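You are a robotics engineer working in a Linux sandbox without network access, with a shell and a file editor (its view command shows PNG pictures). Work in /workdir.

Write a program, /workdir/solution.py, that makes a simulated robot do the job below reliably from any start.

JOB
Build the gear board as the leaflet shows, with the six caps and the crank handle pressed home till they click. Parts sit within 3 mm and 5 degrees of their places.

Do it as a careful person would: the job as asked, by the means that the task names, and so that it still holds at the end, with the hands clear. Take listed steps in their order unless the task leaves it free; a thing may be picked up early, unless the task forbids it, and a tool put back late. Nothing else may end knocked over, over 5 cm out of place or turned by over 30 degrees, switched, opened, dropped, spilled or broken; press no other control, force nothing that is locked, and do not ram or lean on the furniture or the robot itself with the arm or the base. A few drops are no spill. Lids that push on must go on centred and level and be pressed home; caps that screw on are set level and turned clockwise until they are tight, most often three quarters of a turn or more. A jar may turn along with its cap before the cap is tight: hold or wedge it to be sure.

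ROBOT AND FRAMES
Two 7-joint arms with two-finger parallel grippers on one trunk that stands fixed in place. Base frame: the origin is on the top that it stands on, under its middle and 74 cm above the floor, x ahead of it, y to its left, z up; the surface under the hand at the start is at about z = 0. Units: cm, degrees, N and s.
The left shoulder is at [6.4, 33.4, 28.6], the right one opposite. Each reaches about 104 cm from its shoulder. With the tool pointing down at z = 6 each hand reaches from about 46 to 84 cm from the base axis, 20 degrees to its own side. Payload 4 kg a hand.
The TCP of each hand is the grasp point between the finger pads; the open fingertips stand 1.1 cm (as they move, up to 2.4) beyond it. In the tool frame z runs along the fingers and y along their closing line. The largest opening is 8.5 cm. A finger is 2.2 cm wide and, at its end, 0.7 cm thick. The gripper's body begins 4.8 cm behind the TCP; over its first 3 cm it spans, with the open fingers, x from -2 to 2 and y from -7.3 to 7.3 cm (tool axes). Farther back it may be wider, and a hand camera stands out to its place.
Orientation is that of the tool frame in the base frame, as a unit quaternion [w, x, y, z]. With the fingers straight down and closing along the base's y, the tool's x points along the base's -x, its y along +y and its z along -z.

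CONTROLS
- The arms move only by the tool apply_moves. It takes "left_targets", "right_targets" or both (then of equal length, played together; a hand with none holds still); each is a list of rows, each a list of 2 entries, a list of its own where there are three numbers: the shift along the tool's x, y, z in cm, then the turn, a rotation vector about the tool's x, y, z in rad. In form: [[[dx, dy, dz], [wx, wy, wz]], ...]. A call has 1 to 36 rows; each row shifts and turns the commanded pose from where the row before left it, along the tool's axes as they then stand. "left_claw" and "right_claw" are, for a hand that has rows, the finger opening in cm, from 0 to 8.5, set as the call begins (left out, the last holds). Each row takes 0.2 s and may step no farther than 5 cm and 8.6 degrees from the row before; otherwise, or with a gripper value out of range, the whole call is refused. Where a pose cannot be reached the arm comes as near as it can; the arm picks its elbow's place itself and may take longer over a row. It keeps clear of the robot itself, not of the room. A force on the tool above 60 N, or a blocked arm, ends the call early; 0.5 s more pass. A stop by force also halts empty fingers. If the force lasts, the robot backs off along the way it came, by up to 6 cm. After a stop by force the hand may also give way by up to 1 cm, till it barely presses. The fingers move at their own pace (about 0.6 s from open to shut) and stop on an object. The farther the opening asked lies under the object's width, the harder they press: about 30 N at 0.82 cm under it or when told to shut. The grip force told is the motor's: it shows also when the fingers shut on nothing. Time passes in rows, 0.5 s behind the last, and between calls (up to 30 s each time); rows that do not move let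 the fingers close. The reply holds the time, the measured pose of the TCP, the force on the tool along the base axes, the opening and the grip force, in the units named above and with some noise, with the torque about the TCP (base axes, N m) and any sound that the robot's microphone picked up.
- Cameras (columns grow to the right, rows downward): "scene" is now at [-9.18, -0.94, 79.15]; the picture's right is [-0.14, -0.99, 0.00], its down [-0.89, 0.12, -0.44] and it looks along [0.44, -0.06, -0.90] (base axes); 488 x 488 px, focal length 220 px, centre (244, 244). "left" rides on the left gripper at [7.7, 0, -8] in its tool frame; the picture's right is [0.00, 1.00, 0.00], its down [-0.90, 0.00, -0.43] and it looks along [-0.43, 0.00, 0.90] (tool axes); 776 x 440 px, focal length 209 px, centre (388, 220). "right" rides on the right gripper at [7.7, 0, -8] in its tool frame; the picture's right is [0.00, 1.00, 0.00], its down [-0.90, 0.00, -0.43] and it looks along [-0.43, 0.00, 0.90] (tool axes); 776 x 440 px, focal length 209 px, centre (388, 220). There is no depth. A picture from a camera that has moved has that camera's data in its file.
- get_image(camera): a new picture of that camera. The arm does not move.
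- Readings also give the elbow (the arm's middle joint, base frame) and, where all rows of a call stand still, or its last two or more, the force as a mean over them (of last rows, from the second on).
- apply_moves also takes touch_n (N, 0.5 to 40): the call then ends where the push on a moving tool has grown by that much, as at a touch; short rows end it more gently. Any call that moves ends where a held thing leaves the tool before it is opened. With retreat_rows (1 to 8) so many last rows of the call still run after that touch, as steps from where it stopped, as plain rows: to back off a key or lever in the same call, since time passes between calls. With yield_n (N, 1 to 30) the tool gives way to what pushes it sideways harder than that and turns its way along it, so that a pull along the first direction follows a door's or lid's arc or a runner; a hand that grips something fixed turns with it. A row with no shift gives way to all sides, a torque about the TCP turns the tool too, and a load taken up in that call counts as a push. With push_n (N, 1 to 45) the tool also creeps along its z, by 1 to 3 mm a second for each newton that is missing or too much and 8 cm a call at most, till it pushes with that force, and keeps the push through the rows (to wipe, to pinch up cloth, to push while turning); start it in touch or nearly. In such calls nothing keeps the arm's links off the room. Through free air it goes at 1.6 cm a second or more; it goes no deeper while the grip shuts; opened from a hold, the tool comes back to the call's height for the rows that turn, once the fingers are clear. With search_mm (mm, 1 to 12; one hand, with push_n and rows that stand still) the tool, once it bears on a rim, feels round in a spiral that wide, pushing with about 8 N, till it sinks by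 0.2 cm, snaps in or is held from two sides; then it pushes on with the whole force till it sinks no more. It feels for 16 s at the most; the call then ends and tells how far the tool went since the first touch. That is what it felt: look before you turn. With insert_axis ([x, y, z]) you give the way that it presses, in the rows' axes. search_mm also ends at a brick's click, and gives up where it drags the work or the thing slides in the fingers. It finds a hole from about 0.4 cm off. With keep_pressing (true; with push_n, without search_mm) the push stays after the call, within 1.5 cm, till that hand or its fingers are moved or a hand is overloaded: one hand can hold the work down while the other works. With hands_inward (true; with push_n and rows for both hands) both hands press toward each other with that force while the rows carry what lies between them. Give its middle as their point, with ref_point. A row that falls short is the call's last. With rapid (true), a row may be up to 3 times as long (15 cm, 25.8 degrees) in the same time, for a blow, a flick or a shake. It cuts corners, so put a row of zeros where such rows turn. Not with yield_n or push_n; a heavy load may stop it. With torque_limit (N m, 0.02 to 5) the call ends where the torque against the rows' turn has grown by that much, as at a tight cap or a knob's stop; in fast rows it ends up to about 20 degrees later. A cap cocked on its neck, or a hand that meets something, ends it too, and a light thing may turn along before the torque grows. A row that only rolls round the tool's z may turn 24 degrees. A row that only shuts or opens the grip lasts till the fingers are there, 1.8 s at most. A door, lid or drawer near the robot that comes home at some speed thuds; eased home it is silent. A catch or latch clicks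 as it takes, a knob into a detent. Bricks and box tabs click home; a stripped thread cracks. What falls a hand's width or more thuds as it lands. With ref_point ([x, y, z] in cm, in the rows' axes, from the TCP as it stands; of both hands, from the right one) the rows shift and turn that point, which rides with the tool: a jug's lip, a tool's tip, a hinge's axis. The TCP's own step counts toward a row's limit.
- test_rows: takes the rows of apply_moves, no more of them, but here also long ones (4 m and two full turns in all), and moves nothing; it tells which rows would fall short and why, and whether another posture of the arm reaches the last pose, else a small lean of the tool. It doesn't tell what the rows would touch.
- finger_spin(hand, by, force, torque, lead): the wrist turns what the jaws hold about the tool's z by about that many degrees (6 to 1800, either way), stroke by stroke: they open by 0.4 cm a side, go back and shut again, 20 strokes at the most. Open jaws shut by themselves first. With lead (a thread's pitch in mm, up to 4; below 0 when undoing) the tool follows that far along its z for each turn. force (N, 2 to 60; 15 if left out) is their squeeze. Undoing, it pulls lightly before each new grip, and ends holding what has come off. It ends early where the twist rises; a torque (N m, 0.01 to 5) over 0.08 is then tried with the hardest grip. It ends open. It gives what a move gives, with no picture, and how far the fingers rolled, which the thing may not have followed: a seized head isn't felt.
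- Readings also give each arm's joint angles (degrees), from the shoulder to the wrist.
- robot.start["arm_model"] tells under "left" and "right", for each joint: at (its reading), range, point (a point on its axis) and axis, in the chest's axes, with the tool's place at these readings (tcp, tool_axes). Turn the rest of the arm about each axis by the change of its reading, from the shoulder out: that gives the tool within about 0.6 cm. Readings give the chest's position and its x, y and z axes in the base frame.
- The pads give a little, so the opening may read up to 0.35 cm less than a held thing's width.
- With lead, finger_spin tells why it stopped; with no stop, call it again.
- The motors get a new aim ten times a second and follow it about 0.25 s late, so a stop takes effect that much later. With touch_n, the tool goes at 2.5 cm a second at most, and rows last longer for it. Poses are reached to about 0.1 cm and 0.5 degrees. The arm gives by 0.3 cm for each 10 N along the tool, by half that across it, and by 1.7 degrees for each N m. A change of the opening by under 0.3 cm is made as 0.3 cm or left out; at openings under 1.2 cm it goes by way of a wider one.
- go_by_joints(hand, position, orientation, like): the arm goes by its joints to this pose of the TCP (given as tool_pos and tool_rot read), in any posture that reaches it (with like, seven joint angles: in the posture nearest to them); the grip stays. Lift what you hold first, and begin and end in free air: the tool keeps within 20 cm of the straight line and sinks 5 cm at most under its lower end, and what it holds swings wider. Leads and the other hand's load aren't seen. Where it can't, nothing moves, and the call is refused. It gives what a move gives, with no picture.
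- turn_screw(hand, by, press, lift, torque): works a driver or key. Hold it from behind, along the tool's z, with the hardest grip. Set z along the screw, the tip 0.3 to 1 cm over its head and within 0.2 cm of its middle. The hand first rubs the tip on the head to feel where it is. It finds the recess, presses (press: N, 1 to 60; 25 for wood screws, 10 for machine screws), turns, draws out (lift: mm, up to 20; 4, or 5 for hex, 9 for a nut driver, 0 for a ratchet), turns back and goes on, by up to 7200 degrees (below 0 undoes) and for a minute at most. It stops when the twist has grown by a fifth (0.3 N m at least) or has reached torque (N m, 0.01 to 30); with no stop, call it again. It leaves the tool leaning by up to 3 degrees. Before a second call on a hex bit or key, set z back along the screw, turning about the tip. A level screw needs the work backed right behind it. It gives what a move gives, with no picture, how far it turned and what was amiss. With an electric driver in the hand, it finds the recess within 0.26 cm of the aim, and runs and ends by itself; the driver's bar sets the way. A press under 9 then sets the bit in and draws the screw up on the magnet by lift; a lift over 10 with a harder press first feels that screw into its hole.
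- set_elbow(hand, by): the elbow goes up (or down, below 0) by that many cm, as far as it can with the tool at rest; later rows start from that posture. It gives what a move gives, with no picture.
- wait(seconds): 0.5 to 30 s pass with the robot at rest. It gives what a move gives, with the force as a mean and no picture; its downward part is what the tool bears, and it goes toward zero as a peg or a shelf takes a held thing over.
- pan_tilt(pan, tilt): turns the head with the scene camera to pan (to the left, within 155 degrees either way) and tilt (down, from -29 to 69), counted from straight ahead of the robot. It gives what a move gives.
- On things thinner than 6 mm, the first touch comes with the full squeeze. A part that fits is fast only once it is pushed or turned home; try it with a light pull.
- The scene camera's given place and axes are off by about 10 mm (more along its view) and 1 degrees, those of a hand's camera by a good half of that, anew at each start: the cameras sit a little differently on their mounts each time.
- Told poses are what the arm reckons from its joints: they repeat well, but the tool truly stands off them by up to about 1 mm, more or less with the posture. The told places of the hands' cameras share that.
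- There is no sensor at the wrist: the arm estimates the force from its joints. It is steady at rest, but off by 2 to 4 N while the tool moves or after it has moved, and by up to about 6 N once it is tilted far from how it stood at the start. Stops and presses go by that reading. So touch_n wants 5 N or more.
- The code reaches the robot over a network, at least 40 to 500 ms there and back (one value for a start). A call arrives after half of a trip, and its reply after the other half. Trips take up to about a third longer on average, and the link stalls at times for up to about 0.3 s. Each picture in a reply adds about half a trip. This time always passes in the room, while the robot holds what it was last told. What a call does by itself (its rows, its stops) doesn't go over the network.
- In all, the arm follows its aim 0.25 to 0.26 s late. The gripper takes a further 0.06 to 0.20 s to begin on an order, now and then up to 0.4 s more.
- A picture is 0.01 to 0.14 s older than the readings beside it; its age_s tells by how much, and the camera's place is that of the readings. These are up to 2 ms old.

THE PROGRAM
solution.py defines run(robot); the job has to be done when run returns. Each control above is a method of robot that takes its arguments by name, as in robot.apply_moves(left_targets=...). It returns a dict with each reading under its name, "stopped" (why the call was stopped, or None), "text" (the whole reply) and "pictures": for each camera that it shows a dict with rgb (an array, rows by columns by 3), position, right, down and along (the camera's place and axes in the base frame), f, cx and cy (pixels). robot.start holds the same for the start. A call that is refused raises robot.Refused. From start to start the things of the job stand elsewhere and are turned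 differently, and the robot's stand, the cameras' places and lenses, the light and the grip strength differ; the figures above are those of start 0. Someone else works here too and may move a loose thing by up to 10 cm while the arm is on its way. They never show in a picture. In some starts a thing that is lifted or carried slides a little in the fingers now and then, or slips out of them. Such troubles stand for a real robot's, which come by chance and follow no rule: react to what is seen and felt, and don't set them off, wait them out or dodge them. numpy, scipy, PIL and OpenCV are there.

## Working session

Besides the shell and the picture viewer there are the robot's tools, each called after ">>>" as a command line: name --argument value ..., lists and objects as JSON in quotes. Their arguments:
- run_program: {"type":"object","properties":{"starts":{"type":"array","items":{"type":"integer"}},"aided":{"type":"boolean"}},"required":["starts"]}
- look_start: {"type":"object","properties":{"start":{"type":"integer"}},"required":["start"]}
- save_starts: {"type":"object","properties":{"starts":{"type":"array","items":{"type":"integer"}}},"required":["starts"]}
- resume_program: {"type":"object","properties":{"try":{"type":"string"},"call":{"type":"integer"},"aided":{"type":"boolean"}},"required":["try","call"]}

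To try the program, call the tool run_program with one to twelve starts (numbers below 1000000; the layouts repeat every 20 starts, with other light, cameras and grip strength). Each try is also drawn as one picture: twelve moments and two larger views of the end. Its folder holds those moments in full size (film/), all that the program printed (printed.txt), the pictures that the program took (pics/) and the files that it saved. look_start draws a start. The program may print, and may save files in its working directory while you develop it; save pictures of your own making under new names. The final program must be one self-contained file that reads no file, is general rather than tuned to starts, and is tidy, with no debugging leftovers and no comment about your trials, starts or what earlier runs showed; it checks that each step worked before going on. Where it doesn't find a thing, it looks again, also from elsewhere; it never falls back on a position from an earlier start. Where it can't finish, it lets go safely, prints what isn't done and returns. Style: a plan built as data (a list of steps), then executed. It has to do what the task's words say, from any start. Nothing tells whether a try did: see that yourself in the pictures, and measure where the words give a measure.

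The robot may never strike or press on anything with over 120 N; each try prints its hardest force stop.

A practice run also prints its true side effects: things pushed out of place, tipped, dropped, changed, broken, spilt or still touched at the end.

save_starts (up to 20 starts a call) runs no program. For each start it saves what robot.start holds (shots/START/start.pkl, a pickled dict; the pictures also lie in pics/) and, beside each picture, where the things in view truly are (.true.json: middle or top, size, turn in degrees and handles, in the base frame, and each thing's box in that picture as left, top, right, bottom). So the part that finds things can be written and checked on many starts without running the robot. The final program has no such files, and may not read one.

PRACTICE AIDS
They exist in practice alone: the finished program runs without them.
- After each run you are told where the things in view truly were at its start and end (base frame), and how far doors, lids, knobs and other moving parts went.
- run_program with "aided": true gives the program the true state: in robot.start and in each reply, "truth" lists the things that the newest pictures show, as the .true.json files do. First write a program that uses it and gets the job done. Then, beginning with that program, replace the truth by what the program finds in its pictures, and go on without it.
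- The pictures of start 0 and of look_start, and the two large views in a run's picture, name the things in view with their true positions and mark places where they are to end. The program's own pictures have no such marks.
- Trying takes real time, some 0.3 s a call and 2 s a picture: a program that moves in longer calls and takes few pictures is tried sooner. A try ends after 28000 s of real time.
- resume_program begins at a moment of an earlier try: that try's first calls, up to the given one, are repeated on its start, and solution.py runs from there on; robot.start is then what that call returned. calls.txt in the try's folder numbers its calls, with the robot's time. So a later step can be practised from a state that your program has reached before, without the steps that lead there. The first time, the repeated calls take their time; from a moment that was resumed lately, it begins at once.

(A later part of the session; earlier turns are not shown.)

View /tmp/endpics.png

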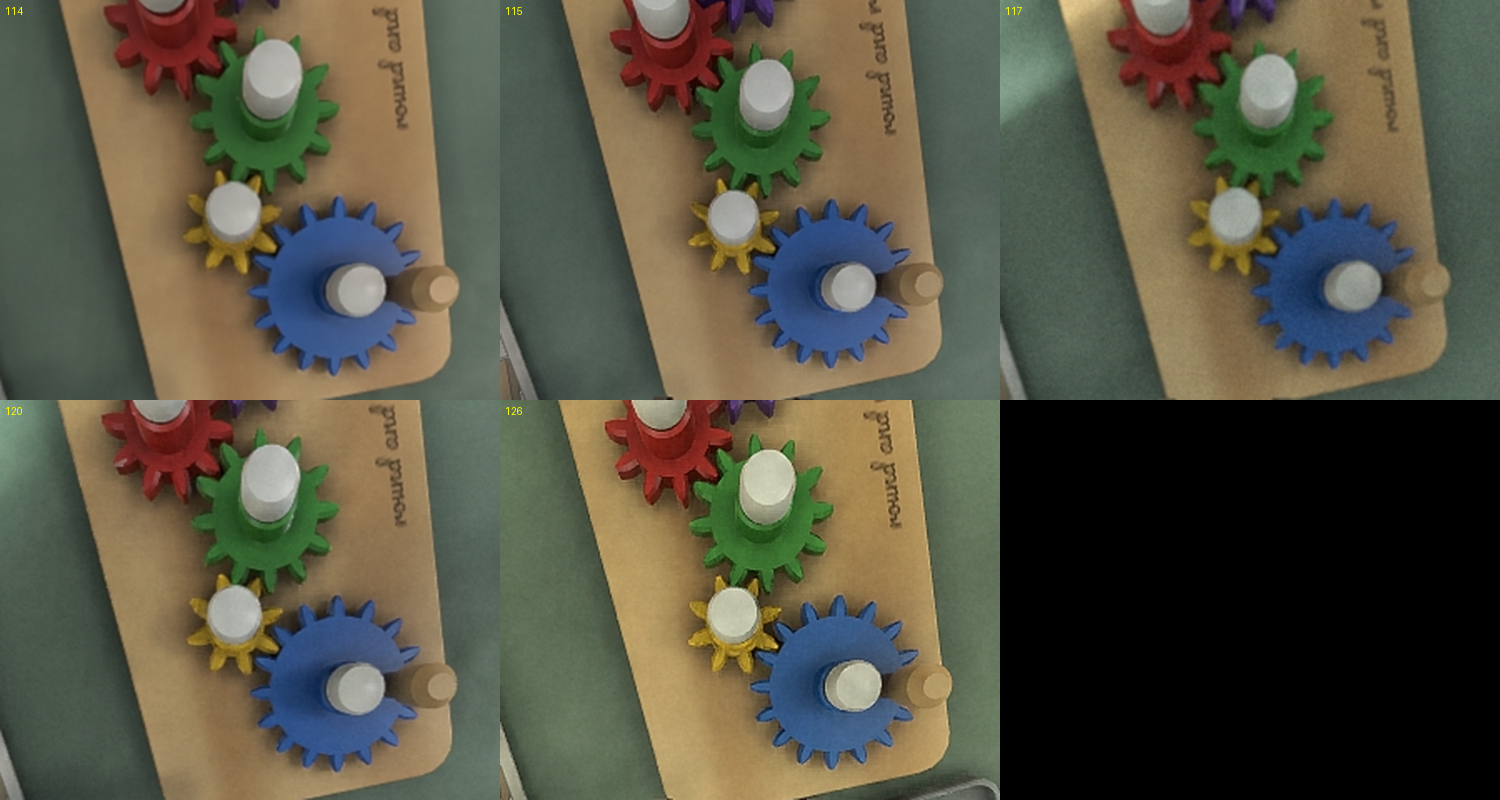

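>>> run_program --starts '[132,138,142,143,144,145,146,147,148,149,151,155]'

```text
start 132: the program ran to its end; ended at 801 s after 399 calls; force stops 0; side effects: none; picture: runs/028_start132/film.png
truly, at the start (base frame, cm): gear board middle [30.0, 11.3, 3.0], turned -90.0 degrees; blue gear middle [37.8, 39.1, 1.7], turned -80.0 degrees; yellow gear middle [36.3, 50.2, 1.7], turned -43.0 degrees; green gear middle [39.5, -13.2, 1.7], turned -16.0 degrees; red gear middle [26.1, 36.0, 1.7], turned 31.0 degrees; purple gear middle [26.6, -13.0, 1.7], turned 58.0 degrees; orange gear middle [24.6, 47.4, 1.7], turned 105.0 degrees; peg cap middle [24.3, -20.7, 1.2], turned -135.0 degrees; peg cap middle [24.3, -26.5, 1.2], turned -135.0 degrees; peg cap middle [29.9, -20.7, 1.2], turned -135.0 degrees; peg cap middle [29.9, -26.5, 1.2], turned -135.0 degrees; peg cap middle [35.5, -20.7, 1.2], turned -135.0 degrees; peg cap middle [35.5, -26.5, 1.2], turned -135.0 degrees; crank handle middle [41.0, -26.2, 3.3], turned -135.0 degrees; leaflet middle [57.0, 11.3, 13.3], turned -90.0 degrees; grey cap tray middle [32.5, -19.2, 0.8], turned -90.0 degrees
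truly, at the end (base frame, cm): gear board middle [29.9, 11.3, 3.0], turned -90.0 degrees; blue gear middle [27.8, 21.1, 3.7], turned 171.0 degrees; yellow gear middle [32.3, 17.0, 3.7], turned -176.0 degrees; green gear middle [29.8, 12.5, 3.7], turned -6.0 degrees; red gear middle [33.3, 8.1, 3.7], turned -17.0 degrees; purple gear middle [29.2, 5.5, 3.7], turned 67.0 degrees; orange gear middle [27.6, 0.7, 3.7], turned 77.0 degrees; peg cap middle [29.9, 12.5, 5.9], turned -123.0 degrees; peg cap middle [27.7, 0.7, 5.9], turned -159.0 degrees; peg cap middle [27.7, 21.1, 5.9], turned -134.0 degrees; peg cap middle [33.3, 8.1, 5.9], turned 177.0 degrees; peg cap middle [32.2, 17.0, 5.9], turned -158.0 degrees; peg cap middle [29.2, 5.5, 5.9], turned 94.0 degrees; crank handle middle [25.2, 21.4, 5.2], turned 128.0 degrees; grey gear tray middle [31.0, 42.9, 0.7], turned -80.0 degrees
The gear board is built.

start 138: the program ran to its end; ended at 729 s after 392 calls; force stops 0; side effects: none; picture: runs/028_start138/film.png
truly, at the start (base frame, cm): gear board middle [30.0, 11.3, 3.0], turned -90.0 degrees; blue gear middle [38.5, 36.9, 1.7], turned -90.0 degrees; yellow gear middle [39.0, 48.1, 1.7], turned -53.0 degrees; green gear middle [39.5, -13.2, 1.7], turned -16.0 degrees; red gear middle [26.5, 35.9, 1.7], turned 21.0 degrees; purple gear middle [26.6, -13.0, 1.7], turned 58.0 degrees; orange gear middle [27.0, 47.4, 1.7], turned 95.0 degrees; peg cap middle [24.3, -20.7, 1.2], turned -135.0 degrees; peg cap middle [24.3, -26.5, 1.2], turned -135.0 degrees; peg cap middle [29.9, -20.7, 1.2], turned -135.0 degrees; peg cap middle [29.9, -26.5, 1.2], turned -135.0 degrees; peg cap middle [35.5, -20.7, 1.2], turned -135.0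 degrees; peg cap middle [35.5, -26.5, 1.2], turned -135.0 degrees; crank handle middle [41.0, -26.2, 3.3], turned -135.0 degrees; leaflet middle [57.0, 11.3, 13.3], turned -90.0 degrees; grey cap tray middle [32.5, -19.2, 0.8], turned -90.0 degrees
truly, at the end (base frame, cm): gear board middle [30.0, 11.3, 3.0], turned -90.0 degrees; blue gear middle [27.9, 21.1, 3.7], turned 171.0 degrees; yellow gear middle [32.4, 17.0, 3.7], turned -175.0 degrees; green gear middle [29.9, 12.5, 3.7], turned -6.0 degrees; red gear middle [33.4, 8.1, 3.7], turned -54.0 degrees; purple gear middle [29.2, 5.6, 3.7], turned 66.0 degrees; orange gear middle [27.7, 0.7, 3.7], turned 77.0 degrees; peg cap middle [30.0, 12.5, 5.9], turned -123.0 degrees; peg cap middle [27.7, 0.7, 5.9], turned -159.0 degrees; peg cap middle [27.8, 21.1, 5.9], turned -133.0 degrees; peg cap middle [33.4, 8.1, 5.9], turned 177.0 degrees; peg cap middle [32.4, 17.0, 5.9], turned -158.0 degrees; peg cap middle [29.3, 5.6, 5.9], turned 92.0 degrees; crank handle middle [25.3, 21.5, 5.2], turned 130.0 degrees; grey gear tray middle [32.5, 41.9, 0.7], turned -90.0 degrees
The gear board is built.

start 142: the program ran to its end; ended at 796 s after 397 calls; force stops 0; side effects: none; picture: runs/028_start142/film.png
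truly, at the start (base frame, cm): gear board middle [30.0, 11.3, 3.0], turned -90.0 degrees; blue gear middle [36.9, 37.2, 1.7], turned -86.0 degrees; yellow gear middle [36.7, 48.4, 1.7], turned -49.0 degrees; green gear middle [39.5, -13.2, 1.7], turned -16.0 degrees; red gear middle [25.0, 35.4, 1.7], turned 25.0 degrees; purple gear middle [26.6, -13.0, 1.7], turned 58.0 degrees; orange gear middle [24.8, 47.0, 1.7], turned 99.0 degrees; peg cap middle [24.3, -20.7, 1.2], turned -135.0 degrees; peg cap middle [24.3, -26.5, 1.2], turned -135.0 degrees; peg cap middle [29.9, -20.7, 1.2], turned -135.0 degrees; peg cap middle [29.9, -26.5, 1.2], turned -135.0 degrees; peg cap middle [35.5, -20.7, 1.2], turned -135.0 degrees; peg cap middle [35.5, -26.5, 1.2], turned -135.0 degrees; crank handle middle [41.0, -26.2, 3.3], turned -135.0 degrees; leaflet middle [57.0, 11.3, 13.3], turned -90.0 degrees; grey cap tray middle [32.5, -19.2, 0.8], turned -90.0 degrees
truly, at the end (base frame, cm): gear board middle [29.9, 11.3, 3.0], turned -90.0 degrees; blue gear middle [27.7, 21.1, 3.7], turned 170.0 degrees; yellow gear middle [32.2, 17.1, 3.7], turned -129.0 degrees; green gear middle [29.9, 12.6, 3.7], turned -7.0 degrees; red gear middle [33.3, 8.1, 3.7], turned -53.0 degrees; purple gear middle [29.2, 5.6, 3.7], turned 67.0 degrees; orange gear middle [27.7, 0.8, 3.7], turned 77.0 degrees; peg cap middle [29.9, 12.5, 5.9], turned -123.0 degrees; peg cap middle [29.2, 5.5, 5.9], turned 178.0 degrees; peg cap middle [27.7, 21.1, 5.9], turned -134.0 degrees; peg cap middle [33.3, 8.1, 5.9], turned 177.0 degrees; peg cap middle [32.2, 17.0, 5.9], turned -158.0 degrees; peg cap middle [27.7, 0.7, 5.9], turned -87.0 degrees; crank handle middle [25.2, 21.5, 5.2], turned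 168.0 degrees; grey gear tray middle [30.6, 41.8, 0.7], turned -86.0 degrees; grey cap tray middle [32.5, -19.2, 0.8], turned -90.0 degrees
The gear board is built.

start 143: the program ran to its end; ended at 864 s after 395 calls; force stops 0; side effects: none; picture: runs/028_start143/film.png
truly, at the start (base frame, cm): gear board middle [22.9, -17.0, 3.0], turned -90.0 degrees; blue gear middle [31.1, 10.1, 1.7], turned -88.0 degrees; yellow gear middle [31.2, 21.3, 1.7], turned -51.0 degrees; green gear middle [32.5, -41.5, 1.7], turned -16.0 degrees; red gear middle [19.1, 8.6, 1.7], turned 23.0 degrees; purple gear middle [19.5, -41.3, 1.7], turned 58.0 degrees; orange gear middle [19.2, 20.2, 1.7], turned 97.0 degrees; peg cap middle [17.3, -49.0, 1.2], turned -135.0 degrees; peg cap middle [17.3, -54.8, 1.2], turned -135.0 degrees; peg cap middle [22.9, -49.0, 1.2], turned -135.0 degrees; peg cap middle [22.9, -54.8, 1.2], turned -135.0 degrees; peg cap middle [28.5, -49.0, 1.2], turned -135.0 degrees; peg cap middle [28.5, -54.8, 1.2], turned -135.0 degrees; crank handle middle [34.0, -54.5, 3.3], turned -135.0 degrees; leaflet middle [50.0, -17.0, 13.3], turned -90.0 degrees; grey cap tray middle [25.5, -47.5, 0.8], turned -90.0 degrees
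truly, at the end (base frame, cm): gear board middle [22.9, -17.0, 3.0], turned -90.0 degrees; blue gear middle [20.8, -7.2, 3.7], turned 170.0 degrees; yellow gear middle [25.3, -11.2, 3.7], turned -132.0 degrees; green gear middle [22.9, -15.7, 3.7], turned 24.0 degrees; red gear middle [26.3, -20.2, 3.7], turned 163.0 degrees; purple gear middle [22.1, -22.7, 3.7], turned 107.0 degrees; orange gear middle [20.6, -27.6, 3.7], turned -152.0 degrees; peg cap middle [25.2, -11.2, 5.9], turned -24.0 degrees; peg cap middle [22.2, -22.7, 5.9], turned -39.0 degrees; peg cap middle [20.7, -7.2, 5.9], turned -170.0 degrees; peg cap middle [26.3, -20.2, 5.9], turned -50.0 degrees; peg cap middle [22.9, -15.7, 5.9], turned -52.0 degrees; peg cap middle [20.6, -27.6, 5.9], turned 44.0 degrees; crank handle middle [18.2, -6.7, 5.2], turned -145.0 degrees; grey cap tray middle [25.4, -47.5, 0.8], turned -90.0 degrees; grey gear tray middle [24.9, 14.8, 0.7], turned -88.0 degrees
truly, parts that move: swing speed dial turns from 0 (shut) to 120 (open) degrees: 0 at the start, 0 to 0 on the way, 0 at the end
The gear board is built.

start 144: the program ran to its end; ended at 902 s after 403 calls; force stops 0; side effects: none; picture: runs/028_start144/film.png
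truly, at the start (base frame, cm): gear board middle [30.0, -17.0, 3.0], turned -90.0 degrees; blue gear middle [38.3, 11.3, 1.7], turned -82.0 degrees; yellow gear middle [37.3, 22.5, 1.7], turned -45.0 degrees; green gear middle [39.5, -41.5, 1.7], turned -16.0 degrees; red gear middle [26.6, 8.7, 1.7], turned 29.0 degrees; purple gear middle [26.6, -41.3, 1.7], turned 58.0 degrees; orange gear middle [25.5, 20.2, 1.7], turned 103.0 degrees; peg cap middle [24.3, -49.0, 1.2], turned -135.0 degrees; peg cap middle [24.3, -54.8, 1.2], turned -135.0 degrees; peg cap middle [29.9, -49.0, 1.2], turned -135.0 degrees; peg cap middle [29.9, -54.8, 1.2], turned -135.0 degrees; peg cap middle [35.5, -49.0, 1.2], turned -135.0 degrees; peg cap middle [35.5, -54.8, 1.2], turned -135.0 degrees; crank handle middle [41.0, -54.5, 3.3], turned -135.0 degrees; leaflet middle [57.0, -17.0, 13.3], turned -90.0 degrees; grey cap tray middle [32.5, -47.5, 0.8], turned -90.0 degrees
truly, at the end (base frame, cm): gear board middle [30.0, -17.0, 3.0], turned -90.0 degrees; blue gear middle [27.8, -7.2, 3.7], turned 171.0 degrees; yellow gear middle [32.4, -11.3, 3.7], turned -131.0 degrees; green gear middle [29.9, -15.8, 3.7], turned 25.0 degrees; red gear middle [33.4, -20.2, 3.7], turned 162.0 degrees; purple gear middle [29.3, -22.7, 3.7], turned 67.0 degrees; orange gear middle [27.6, -27.6, 3.7], turned -153.0 degrees; peg cap middle [29.9, -15.8, 5.9], turned -63.0 degrees; peg cap middle [27.7, -27.6, 5.9], turned -75.0 degrees; peg cap middle [27.8, -7.2, 5.9], turned -50.0 degrees; peg cap middle [33.4, -20.2, 5.9], turned -75.0 degrees; peg cap middle [32.3, -11.3, 5.9], turned -76.0 degrees; peg cap middle [29.3, -22.7, 5.9], turned -75.0 degrees; crank handle middle [25.2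, -6.8, 5.2], turned -157.0 degrees; grey cap tray middle [32.5, -47.5, 0.8], turned -90.0 degrees; grey gear tray middle [31.7, 15.4, 0.7], turned -82.0 degrees
The gear board is built.

start 145: the program ran to its end; ended at 805 s after 400 calls; force stops 0; side effects: none; picture: runs/028_start145/film.png
truly, at the start (base frame, cm): gear board middle [26.4, -13.4, 3.0], turned -90.0 degrees; blue gear middle [35.3, 14.5, 1.7], turned -84.0 degrees; yellow gear middle [34.7, 25.6, 1.7], turned -47.0 degrees; green gear middle [36.0, -38.0, 1.7], turned -16.0 degrees; red gear middle [23.5, 12.2, 1.7], turned 27.0 degrees; purple gear middle [23.0, -37.7, 1.7], turned 58.0 degrees; orange gear middle [22.8, 23.8, 1.7], turned 101.0 degrees; peg cap middle [20.8, -45.5, 1.2], turned -135.0 degrees; peg cap middle [20.8, -51.3, 1.2], turned -135.0 degrees; peg cap middle [26.4, -45.5, 1.2], turned -135.0 degrees; peg cap middle [26.4, -51.3, 1.2], turned -135.0 degrees; peg cap middle [32.0, -45.5, 1.2], turned -135.0 degrees; peg cap middle [32.0, -51.3, 1.2], turned -135.0 degrees; crank handle middle [37.5, -51.0, 3.3], turned -135.0 degrees; leaflet middle [53.8, -13.4, 13.3], turned -91.0 degrees; grey cap tray middle [29.0, -44.0, 0.8], turned -90.0 degrees
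truly, at the end (base frame, cm): gear board middle [26.5, -13.4, 3.0], turned -90.0 degrees; blue gear middle [24.3, -3.6, 3.7], turned 171.0 degrees; yellow gear middle [28.8, -7.7, 3.7], turned -131.0 degrees; green gear middle [26.4, -12.3, 3.7], turned 23.0 degrees; red gear middle [29.8, -16.7, 3.7], turned 18.0 degrees; purple gear middle [25.7, -19.2, 3.7], turned 107.0 degrees; orange gear middle [24.1, -24.0, 3.7], turned 142.0 degrees; peg cap middle [26.4, -12.2, 5.9], turned -51.0 degrees; peg cap middle [24.2, -24.1, 5.9], turned -51.0 degrees; peg cap middle [24.3, -3.6, 5.9], turned -51.0 degrees; peg cap middle [29.8, -16.6, 5.9], turned -63.0 degrees; peg cap middle [28.8, -7.7, 5.9], turned -63.0 degrees; peg cap middle [25.7, -19.2, 5.9], turned -63.0 degrees; crank handle middle [21.8, -3.2, 5.2], turned -156.0 degrees; grey cap tray middle [29.0, -44.0, 0.8], turned -90.0 degrees; grey gear tray middle [28.8, 18.8, 0.7], turned -84.0 degrees
The gear board is built.

start 146: the program ran to its end; ended at 942 s after 400 calls; force stops 0; side effects: none; picture: runs/028_start146/film.png
truly, at the start (base frame, cm): gear board middle [30.0, -9.9, 3.0], turned -90.0 degrees; blue gear middle [36.7, 15.2, 1.7], turned -85.0 degrees; yellow gear middle [36.3, 26.4, 1.7], turned -48.0 degrees; green gear middle [39.5, -34.4, 1.7], turned -16.0 degrees; red gear middle [24.8, 13.2, 1.7], turned 26.0 degrees; purple gear middle [26.6, -34.2, 1.7], turned 58.0 degrees; orange gear middle [24.4, 24.8, 1.7], turned 100.0 degrees; peg cap middle [24.3, -41.9, 1.2], turned -135.0 degrees; peg cap middle [24.3, -47.7, 1.2], turned -135.0 degrees; peg cap middle [29.9, -41.9, 1.2], turned -135.0 degrees; peg cap middle [29.9, -47.7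, 1.2], turned -135.0 degrees; peg cap middle [35.5, -41.9, 1.2], turned -135.0 degrees; peg cap middle [35.5, -47.7, 1.2], turned -135.0 degrees; crank handle middle [41.0, -47.4, 3.3], turned -135.0 degrees; leaflet middle [57.0, -9.9, 13.3], turned -90.0 degrees; grey cap tray middle [32.5, -40.4, 0.8], turned -90.0 degrees
truly, at the end (base frame, cm): gear board middle [30.0, -9.9, 3.0], turned -90.0 degrees; blue gear middle [27.8, -0.1, 3.7], turned 173.0 degrees; yellow gear middle [32.3, -4.2, 3.7], turned -130.0 degrees; green gear middle [30.0, -8.7, 3.7], turned 23.0 degrees; red gear middle [33.3, -13.1, 3.7], turned 19.0 degrees; purple gear middle [29.4, -15.7, 3.7], turned 26.0 degrees; orange gear middle [27.6, -20.5, 3.7], turned 140.0 degrees; peg cap middle [32.3, -4.2, 5.9], turned -63.0 degrees; peg cap middle [29.3, -15.7, 5.9], turned -63.0 degrees; peg cap middle [27.8, -0.1, 5.9], turned -63.0 degrees; peg cap middle [33.4, -13.1, 5.9], turned -75.0 degrees; peg cap middle [29.9, -8.7, 5.9], turned -75.0 degrees; peg cap middle [27.7, -20.5, 5.9], turned -77.0 degrees; crank handle middle [25.3, 0.2, 5.2], turned -157.0 degrees; grey cap tray middle [32.5, -40.4, 0.8], turned -90.0 degrees; grey gear tray middle [30.3, 19.7, 0.7], turned -85.0 degrees
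The gear board is built.

start 147: the program ran to its end; ended at 872 s after 398 calls; force stops 0; side effects: none; picture: runs/028_start147/film.png
truly, at the start (base frame, cm): gear board middle [30.0, -9.9, 3.0], turned -90.0 degrees; blue gear middle [38.7, 16.8, 1.7], turned -90.0 degrees; yellow gear middle [39.2, 28.0, 1.7], turned -53.0 degrees; green gear middle [39.5, -34.4, 1.7], turned -16.0 degrees; red gear middle [26.6, 15.9, 1.7], turned 21.0 degrees; purple gear middle [26.6, -34.2, 1.7], turned 58.0 degrees; orange gear middle [27.2, 27.4, 1.7], turned 95.0 degrees; peg cap middle [24.3, -41.9, 1.2], turned -135.0 degrees; peg cap middle [24.3, -47.7, 1.2], turned -135.0 degrees; peg cap middle [29.9, -41.9, 1.2], turned -135.0 degrees; peg cap middle [29.9, -47.7, 1.2], turned -135.0 degrees; peg cap middle [35.5, -41.9, 1.2], turned -135.0 degrees; peg cap middle [35.5, -47.7, 1.2], turned -135.0 degrees; crank handle middle [41.0, -47.4, 3.3], turned -135.0 degrees; leaflet middle [57.0, -9.9, 13.3], turned -90.0 degrees; grey cap tray middle [32.5, -40.4, 0.8], turned -90.0 degrees
truly, at the end (base frame, cm): gear board middle [30.0, -9.9, 3.0], turned -90.0 degrees; blue gear middle [27.8, -0.1, 3.7], turned 168.0 degrees; yellow gear middle [32.3, -4.2, 3.7], turned -130.0 degrees; green gear middle [29.9, -8.7, 3.7], turned 22.0 degrees; red gear middle [33.4, -13.1, 3.7], turned 127.0 degrees; purple gear middle [29.3, -15.6, 3.7], turned 26.0 degrees; orange gear middle [27.7, -20.4, 3.7], turned 110.0 degrees; peg cap middle [29.9, -8.7, 5.9], turned -63.0 degrees; peg cap middle [27.7, -20.5, 5.9], turned -63.0 degrees; peg cap middle [27.8, -0.1, 5.9], turned -64.0 degrees; peg cap middle [33.4, -13.1, 5.9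], turned -75.0 degrees; peg cap middle [32.3, -4.2, 5.9], turned -76.0 degrees; peg cap middle [29.3, -15.7, 5.9], turned -76.0 degrees; crank handle middle [25.3, 0.5, 5.2], turned -169.0 degrees; grey cap tray middle [32.5, -40.4, 0.8], turned -90.0 degrees; grey gear tray middle [32.7, 21.8, 0.7], turned -90.0 degrees
The gear board is built.

start 148: the program ran to its end; ended at 822 s after 394 calls; force stops 0; side effects: none; picture: runs/028_start148/film.png
truly, at the start (base frame, cm): gear board middle [30.0, -17.0, 3.0], turned -90.0 degrees; blue gear middle [37.9, 9.7, 1.7], turned -89.0 degrees; yellow gear middle [38.2, 20.9, 1.7], turned -52.0 degrees; green gear middle [39.5, -41.5, 1.7], turned -16.0 degrees; red gear middle [25.9, 8.5, 1.7], turned 22.0 degrees; purple gear middle [26.6, -41.3, 1.7], turned 58.0 degrees; orange gear middle [26.2, 20.1, 1.7], turned 96.0 degrees; peg cap middle [24.3, -49.0, 1.2], turned -135.0 degrees; peg cap middle [24.3, -54.8, 1.2], turned -135.0 degrees; peg cap middle [29.9, -49.0, 1.2], turned -135.0 degrees; peg cap middle [29.9, -54.8, 1.2], turned -135.0 degrees; peg cap middle [35.5, -49.0, 1.2], turned -135.0 degrees; peg cap middle [35.5, -54.8, 1.2], turned -135.0 degrees; crank handle middle [41.0, -54.5, 3.3], turned -135.0 degrees; leaflet middle [57.0, -17.0, 13.3], turned -90.0 degrees; grey cap tray middle [32.5, -47.5, 0.8], turned -90.0 degrees
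truly, at the end (base frame, cm): gear board middle [30.0, -17.0, 3.0], turned -90.0 degrees; blue gear middle [27.8, -7.2, 3.7], turned 171.0 degrees; yellow gear middle [32.3, -11.3, 3.7], turned -130.0 degrees; green gear middle [29.9, -15.7, 3.7], turned 24.0 degrees; red gear middle [33.4, -20.1, 3.7], turned 164.0 degrees; purple gear middle [29.3, -22.7, 3.7], turned 69.0 degrees; orange gear middle [27.6, -27.6, 3.7], turned -153.0 degrees; peg cap middle [29.9, -15.7, 5.9], turned -63.0 degrees; peg cap middle [27.7, -27.6, 5.9], turned -75.0 degrees; peg cap middle [27.7, -7.2, 5.9], turned -51.0 degrees; peg cap middle [33.4, -20.1, 5.9], turned -75.0 degrees; peg cap middle [32.3, -11.2, 5.9], turned -75.0 degrees; peg cap middle [29.2, -22.7, 5.9], turned -75.0 degrees; crank handle middle [25.2, -6.7, 5.2], turned -157.0 degrees; grey cap tray middle [32.5, -47.5, 0.8], turned -90.0 degrees; grey gear tray middle [31.8, 14.6, 0.7], turned -89.0 degrees
The gear board is built.

start 149: the program ran to its end; ended at 876 s after 401 calls; force stops 0; side effects: none; picture: runs/028_start149/film.png
truly, at the start (base frame, cm): gear board middle [30.0, 11.3, 3.0], turned -90.0 degrees; blue gear middle [38.5, 36.9, 1.7], turned -90.0 degrees; yellow gear middle [39.0, 48.1, 1.7], turned -53.0 degrees; green gear middle [39.5, -13.2, 1.7], turned -16.0 degrees; red gear middle [26.5, 35.9, 1.7], turned 21.0 degrees; purple gear middle [26.6, -13.0, 1.7], turned 58.0 degrees; orange gear middle [27.0, 47.4, 1.7], turned 95.0 degrees; peg cap middle [24.3, -20.7, 1.2], turned -135.0 degrees; peg cap middle [24.3, -26.5, 1.2], turned -135.0 degrees; peg cap middle [29.9, -20.7, 1.2], turned -135.0 degrees; peg cap middle [29.9, -26.5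, 1.2], turned -135.0 degrees; peg cap middle [35.5, -20.7, 1.2], turned -135.0 degrees; peg cap middle [35.5, -26.5, 1.2], turned -135.0 degrees; crank handle middle [41.0, -26.2, 3.3], turned -135.0 degrees; leaflet middle [57.4, 11.2, 13.3], turned -89.0 degrees; grey cap tray middle [32.5, -19.2, 0.8], turned -90.0 degrees
truly, at the end (base frame, cm): gear board middle [30.0, 11.3, 3.0], turned -90.0 degrees; blue gear middle [27.8, 21.1, 3.7], turned 170.0 degrees; yellow gear middle [32.4, 17.0, 3.7], turned -130.0 degrees; green gear middle [29.9, 12.6, 3.7], turned -6.0 degrees; red gear middle [33.4, 8.1, 3.7], turned -53.0 degrees; purple gear middle [29.3, 5.6, 3.7], turned 66.0 degrees; orange gear middle [27.7, 0.8, 3.7], turned 78.0 degrees; peg cap middle [29.9, 12.5, 5.9], turned -123.0 degrees; peg cap middle [27.7, 0.7, 5.9], turned -159.0 degrees; peg cap middle [27.8, 21.1, 5.9], turned -134.0 degrees; peg cap middle [33.4, 8.1, 5.9], turned 177.0 degrees; peg cap middle [32.3, 17.0, 5.9], turned -159.0 degrees; peg cap middle [29.3, 5.5, 5.9], turned 94.0 degrees; crank handle middle [25.3, 21.6, 5.2], turned 127.0 degrees; grey gear tray middle [32.5, 41.9, 0.7], turned -90.0 degrees
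The gear board is built.

start 151: the program ran to its end; ended at 713 s after 385 calls; force stops 0; side effects: none; picture: runs/028_start151/film.png
truly, at the start (base frame, cm): gear board middle [30.0, 11.3, 3.0], turned -90.0 degrees; blue gear middle [38.1, 37.5, 1.7], turned -88.0 degrees; yellow gear middle [38.1, 48.7, 1.7], turned -51.0 degrees; green gear middle [39.5, -13.2, 1.7], turned -16.0 degrees; red gear middle [26.1, 36.0, 1.7], turned 23.0 degrees; purple gear middle [26.6, -13.0, 1.7], turned 58.0 degrees; orange gear middle [26.2, 47.6, 1.7], turned 97.0 degrees; peg cap middle [24.3, -20.7, 1.2], turned -135.0 degrees; peg cap middle [24.3, -26.5, 1.2], turned -135.0 degrees; peg cap middle [29.9, -20.7, 1.2], turned -135.0 degrees; peg cap middle [29.9, -26.5, 1.2], turned -135.0 degrees; peg cap middle [35.5, -20.7, 1.2], turned -135.0 degrees; peg cap middle [35.5, -26.5, 1.2], turned -135.0 degrees; crank handle middle [41.0, -26.2, 3.3], turned -135.0 degrees; leaflet middle [57.0, 11.3, 13.3], turned -90.0 degrees; grey cap tray middle [32.5, -19.2, 0.8], turned -90.0 degrees
truly, at the end (base frame, cm): gear board middle [29.9, 11.3, 3.0], turned -90.0 degrees; blue gear middle [27.8, 21.1, 3.7], turned 169.0 degrees; yellow gear middle [32.3, 17.0, 3.7], turned -130.0 degrees; green gear middle [29.9, 12.5, 3.7], turned -7.0 degrees; red gear middle [33.4, 8.2, 3.7], turned -53.0 degrees; purple gear middle [29.3, 5.6, 3.7], turned 66.0 degrees; orange gear middle [27.7, 0.7, 3.7], turned 77.0 degrees; peg cap middle [29.9, 12.5, 5.9], turned -123.0 degrees; peg cap middle [27.7, 0.7, 5.9], turned -158.0 degrees; peg cap middle [27.7, 21.1, 5.9], turned -135.0 degrees; peg cap middle [33.3, 8.1, 5.9], turned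 177.0 degrees; peg cap middle [32.3, 17.0, 5.9], turned -159.0 degrees; peg cap middle [29.2, 5.6, 5.9], turned 95.0 degrees; crank handle middle [25.2, 21.6, 5.2], turned 132.0 degrees; grey gear tray middle [31.9, 42.2, 0.7], turned -88.0 degrees
The gear board is built.

start 155: the program ran to its end; ended at 844 s after 391 calls; force stops 0; side effects: none; picture: runs/028_start155/film.png
truly, at the start (base frame, cm): gear board middle [30.0, -9.9, 3.0], turned -90.0 degrees; blue gear middle [39.0, 19.4, 1.7], turned -78.0 degrees; yellow gear middle [37.2, 30.5, 1.7], turned -41.0 degrees; green gear middle [39.5, -34.4, 1.7], turned -16.0 degrees; red gear middle [27.5, 15.9, 1.7], turned 33.0 degrees; purple gear middle [26.6, -34.2, 1.7], turned 58.0 degrees; orange gear middle [25.6, 27.3, 1.7], turned 107.0 degrees; peg cap middle [24.3, -41.9, 1.2], turned -135.0 degrees; peg cap middle [24.3, -47.7, 1.2], turned -135.0 degrees; peg cap middle [29.9, -41.9, 1.2], turned -135.0 degrees; peg cap middle [29.9, -47.7, 1.2], turned -135.0 degrees; peg cap middle [35.5, -41.9, 1.2], turned -135.0 degrees; peg cap middle [35.5, -47.7, 1.2], turned -135.0 degrees; crank handle middle [41.0, -47.4, 3.3], turned -135.0 degrees; leaflet middle [57.0, -9.7, 13.3], turned -88.0 degrees; grey cap tray middle [32.5, -40.4, 0.8], turned -90.0 degrees
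truly, at the end (base frame, cm): gear board middle [30.0, -9.9, 3.0], turned -90.0 degrees; blue gear middle [27.7, -0.1, 3.7], turned 170.0 degrees; yellow gear middle [32.3, -4.2, 3.7], turned -130.0 degrees; green gear middle [29.9, -8.7, 3.7], turned 23.0 degrees; red gear middle [33.4, -13.1, 3.7], turned 19.0 degrees; purple gear middle [29.3, -15.6, 3.7], turned 26.0 degrees; orange gear middle [27.6, -20.5, 3.7], turned 142.0 degrees; peg cap middle [29.9, -8.7, 5.9], turned -63.0 degrees; peg cap middle [27.7, -20.5, 5.9], turned -64.0 degrees; peg cap middle [27.8, -0.1, 5.9], turned -63.0 degrees; peg cap middle [33.3, -13.1, 5.9], turned -75.0 degrees; peg cap middle [32.3, -4.2, 5.9], turned -75.0 degrees; peg cap middle [29.2, -15.7, 5.9], turned -76.0 degrees; crank handle middle [25.2, 0.3, 5.2], turned -157.0 degrees; grey cap tray middle [32.5, -40.4, 0.8], turned -90.0 degrees; grey gear tray middle [32.1, 23.1, 0.7], turned -78.0 degrees
The gear board is built.
```

```bash
cd /workdir && cmp solution.py runs/028_start155/solution.py && echo same && grep -c -i 'truth\|hook\|pickle\|open(' solution.py; cat runs/028_start*/printed.txt | sort | uniq -c
```

```text
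same
0
     12 The gear board is built.
```

View /workdir/runs/028_start146/film.png

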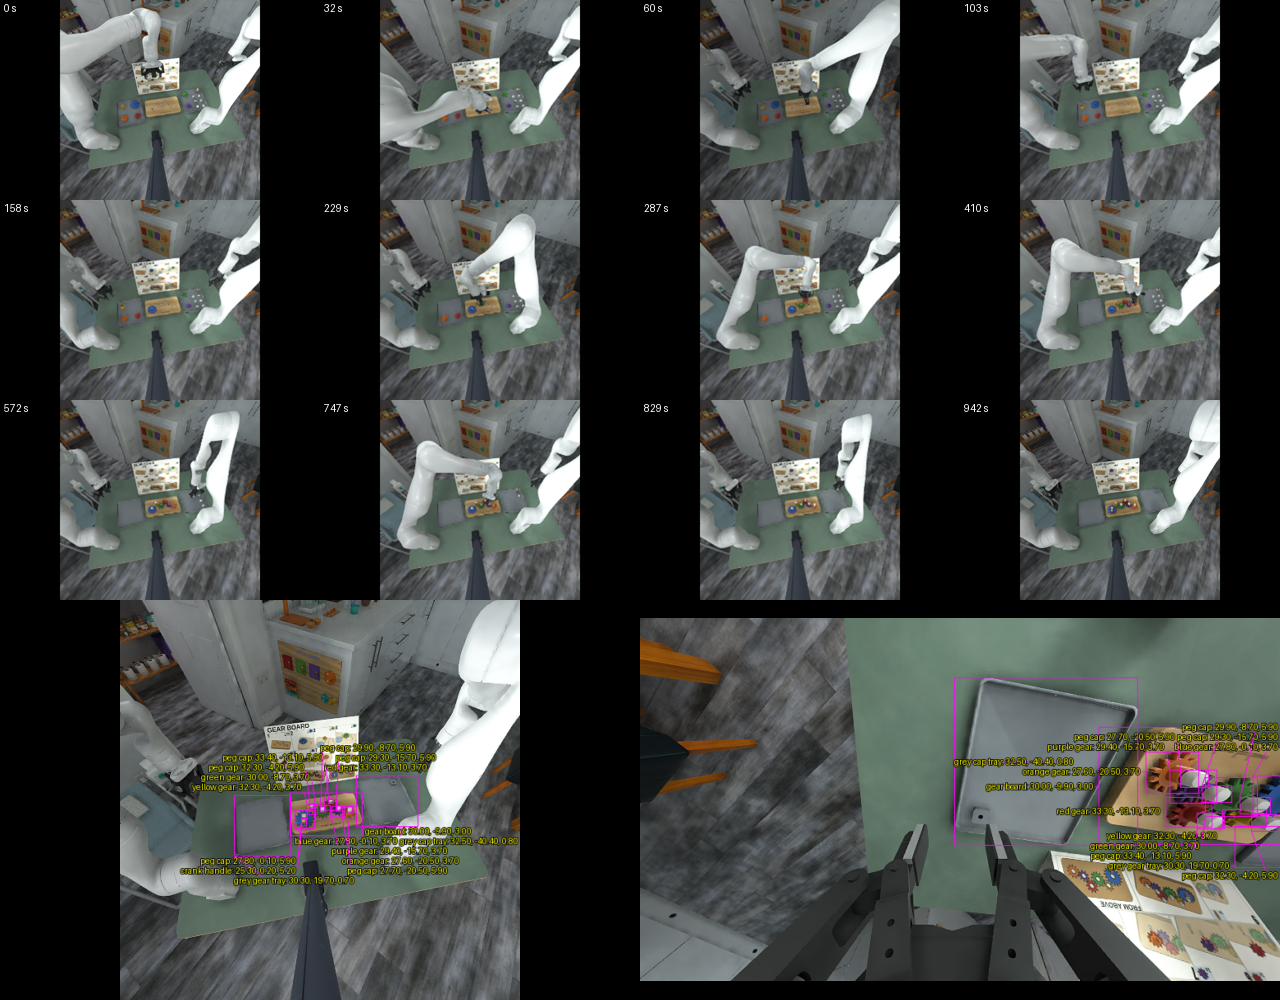

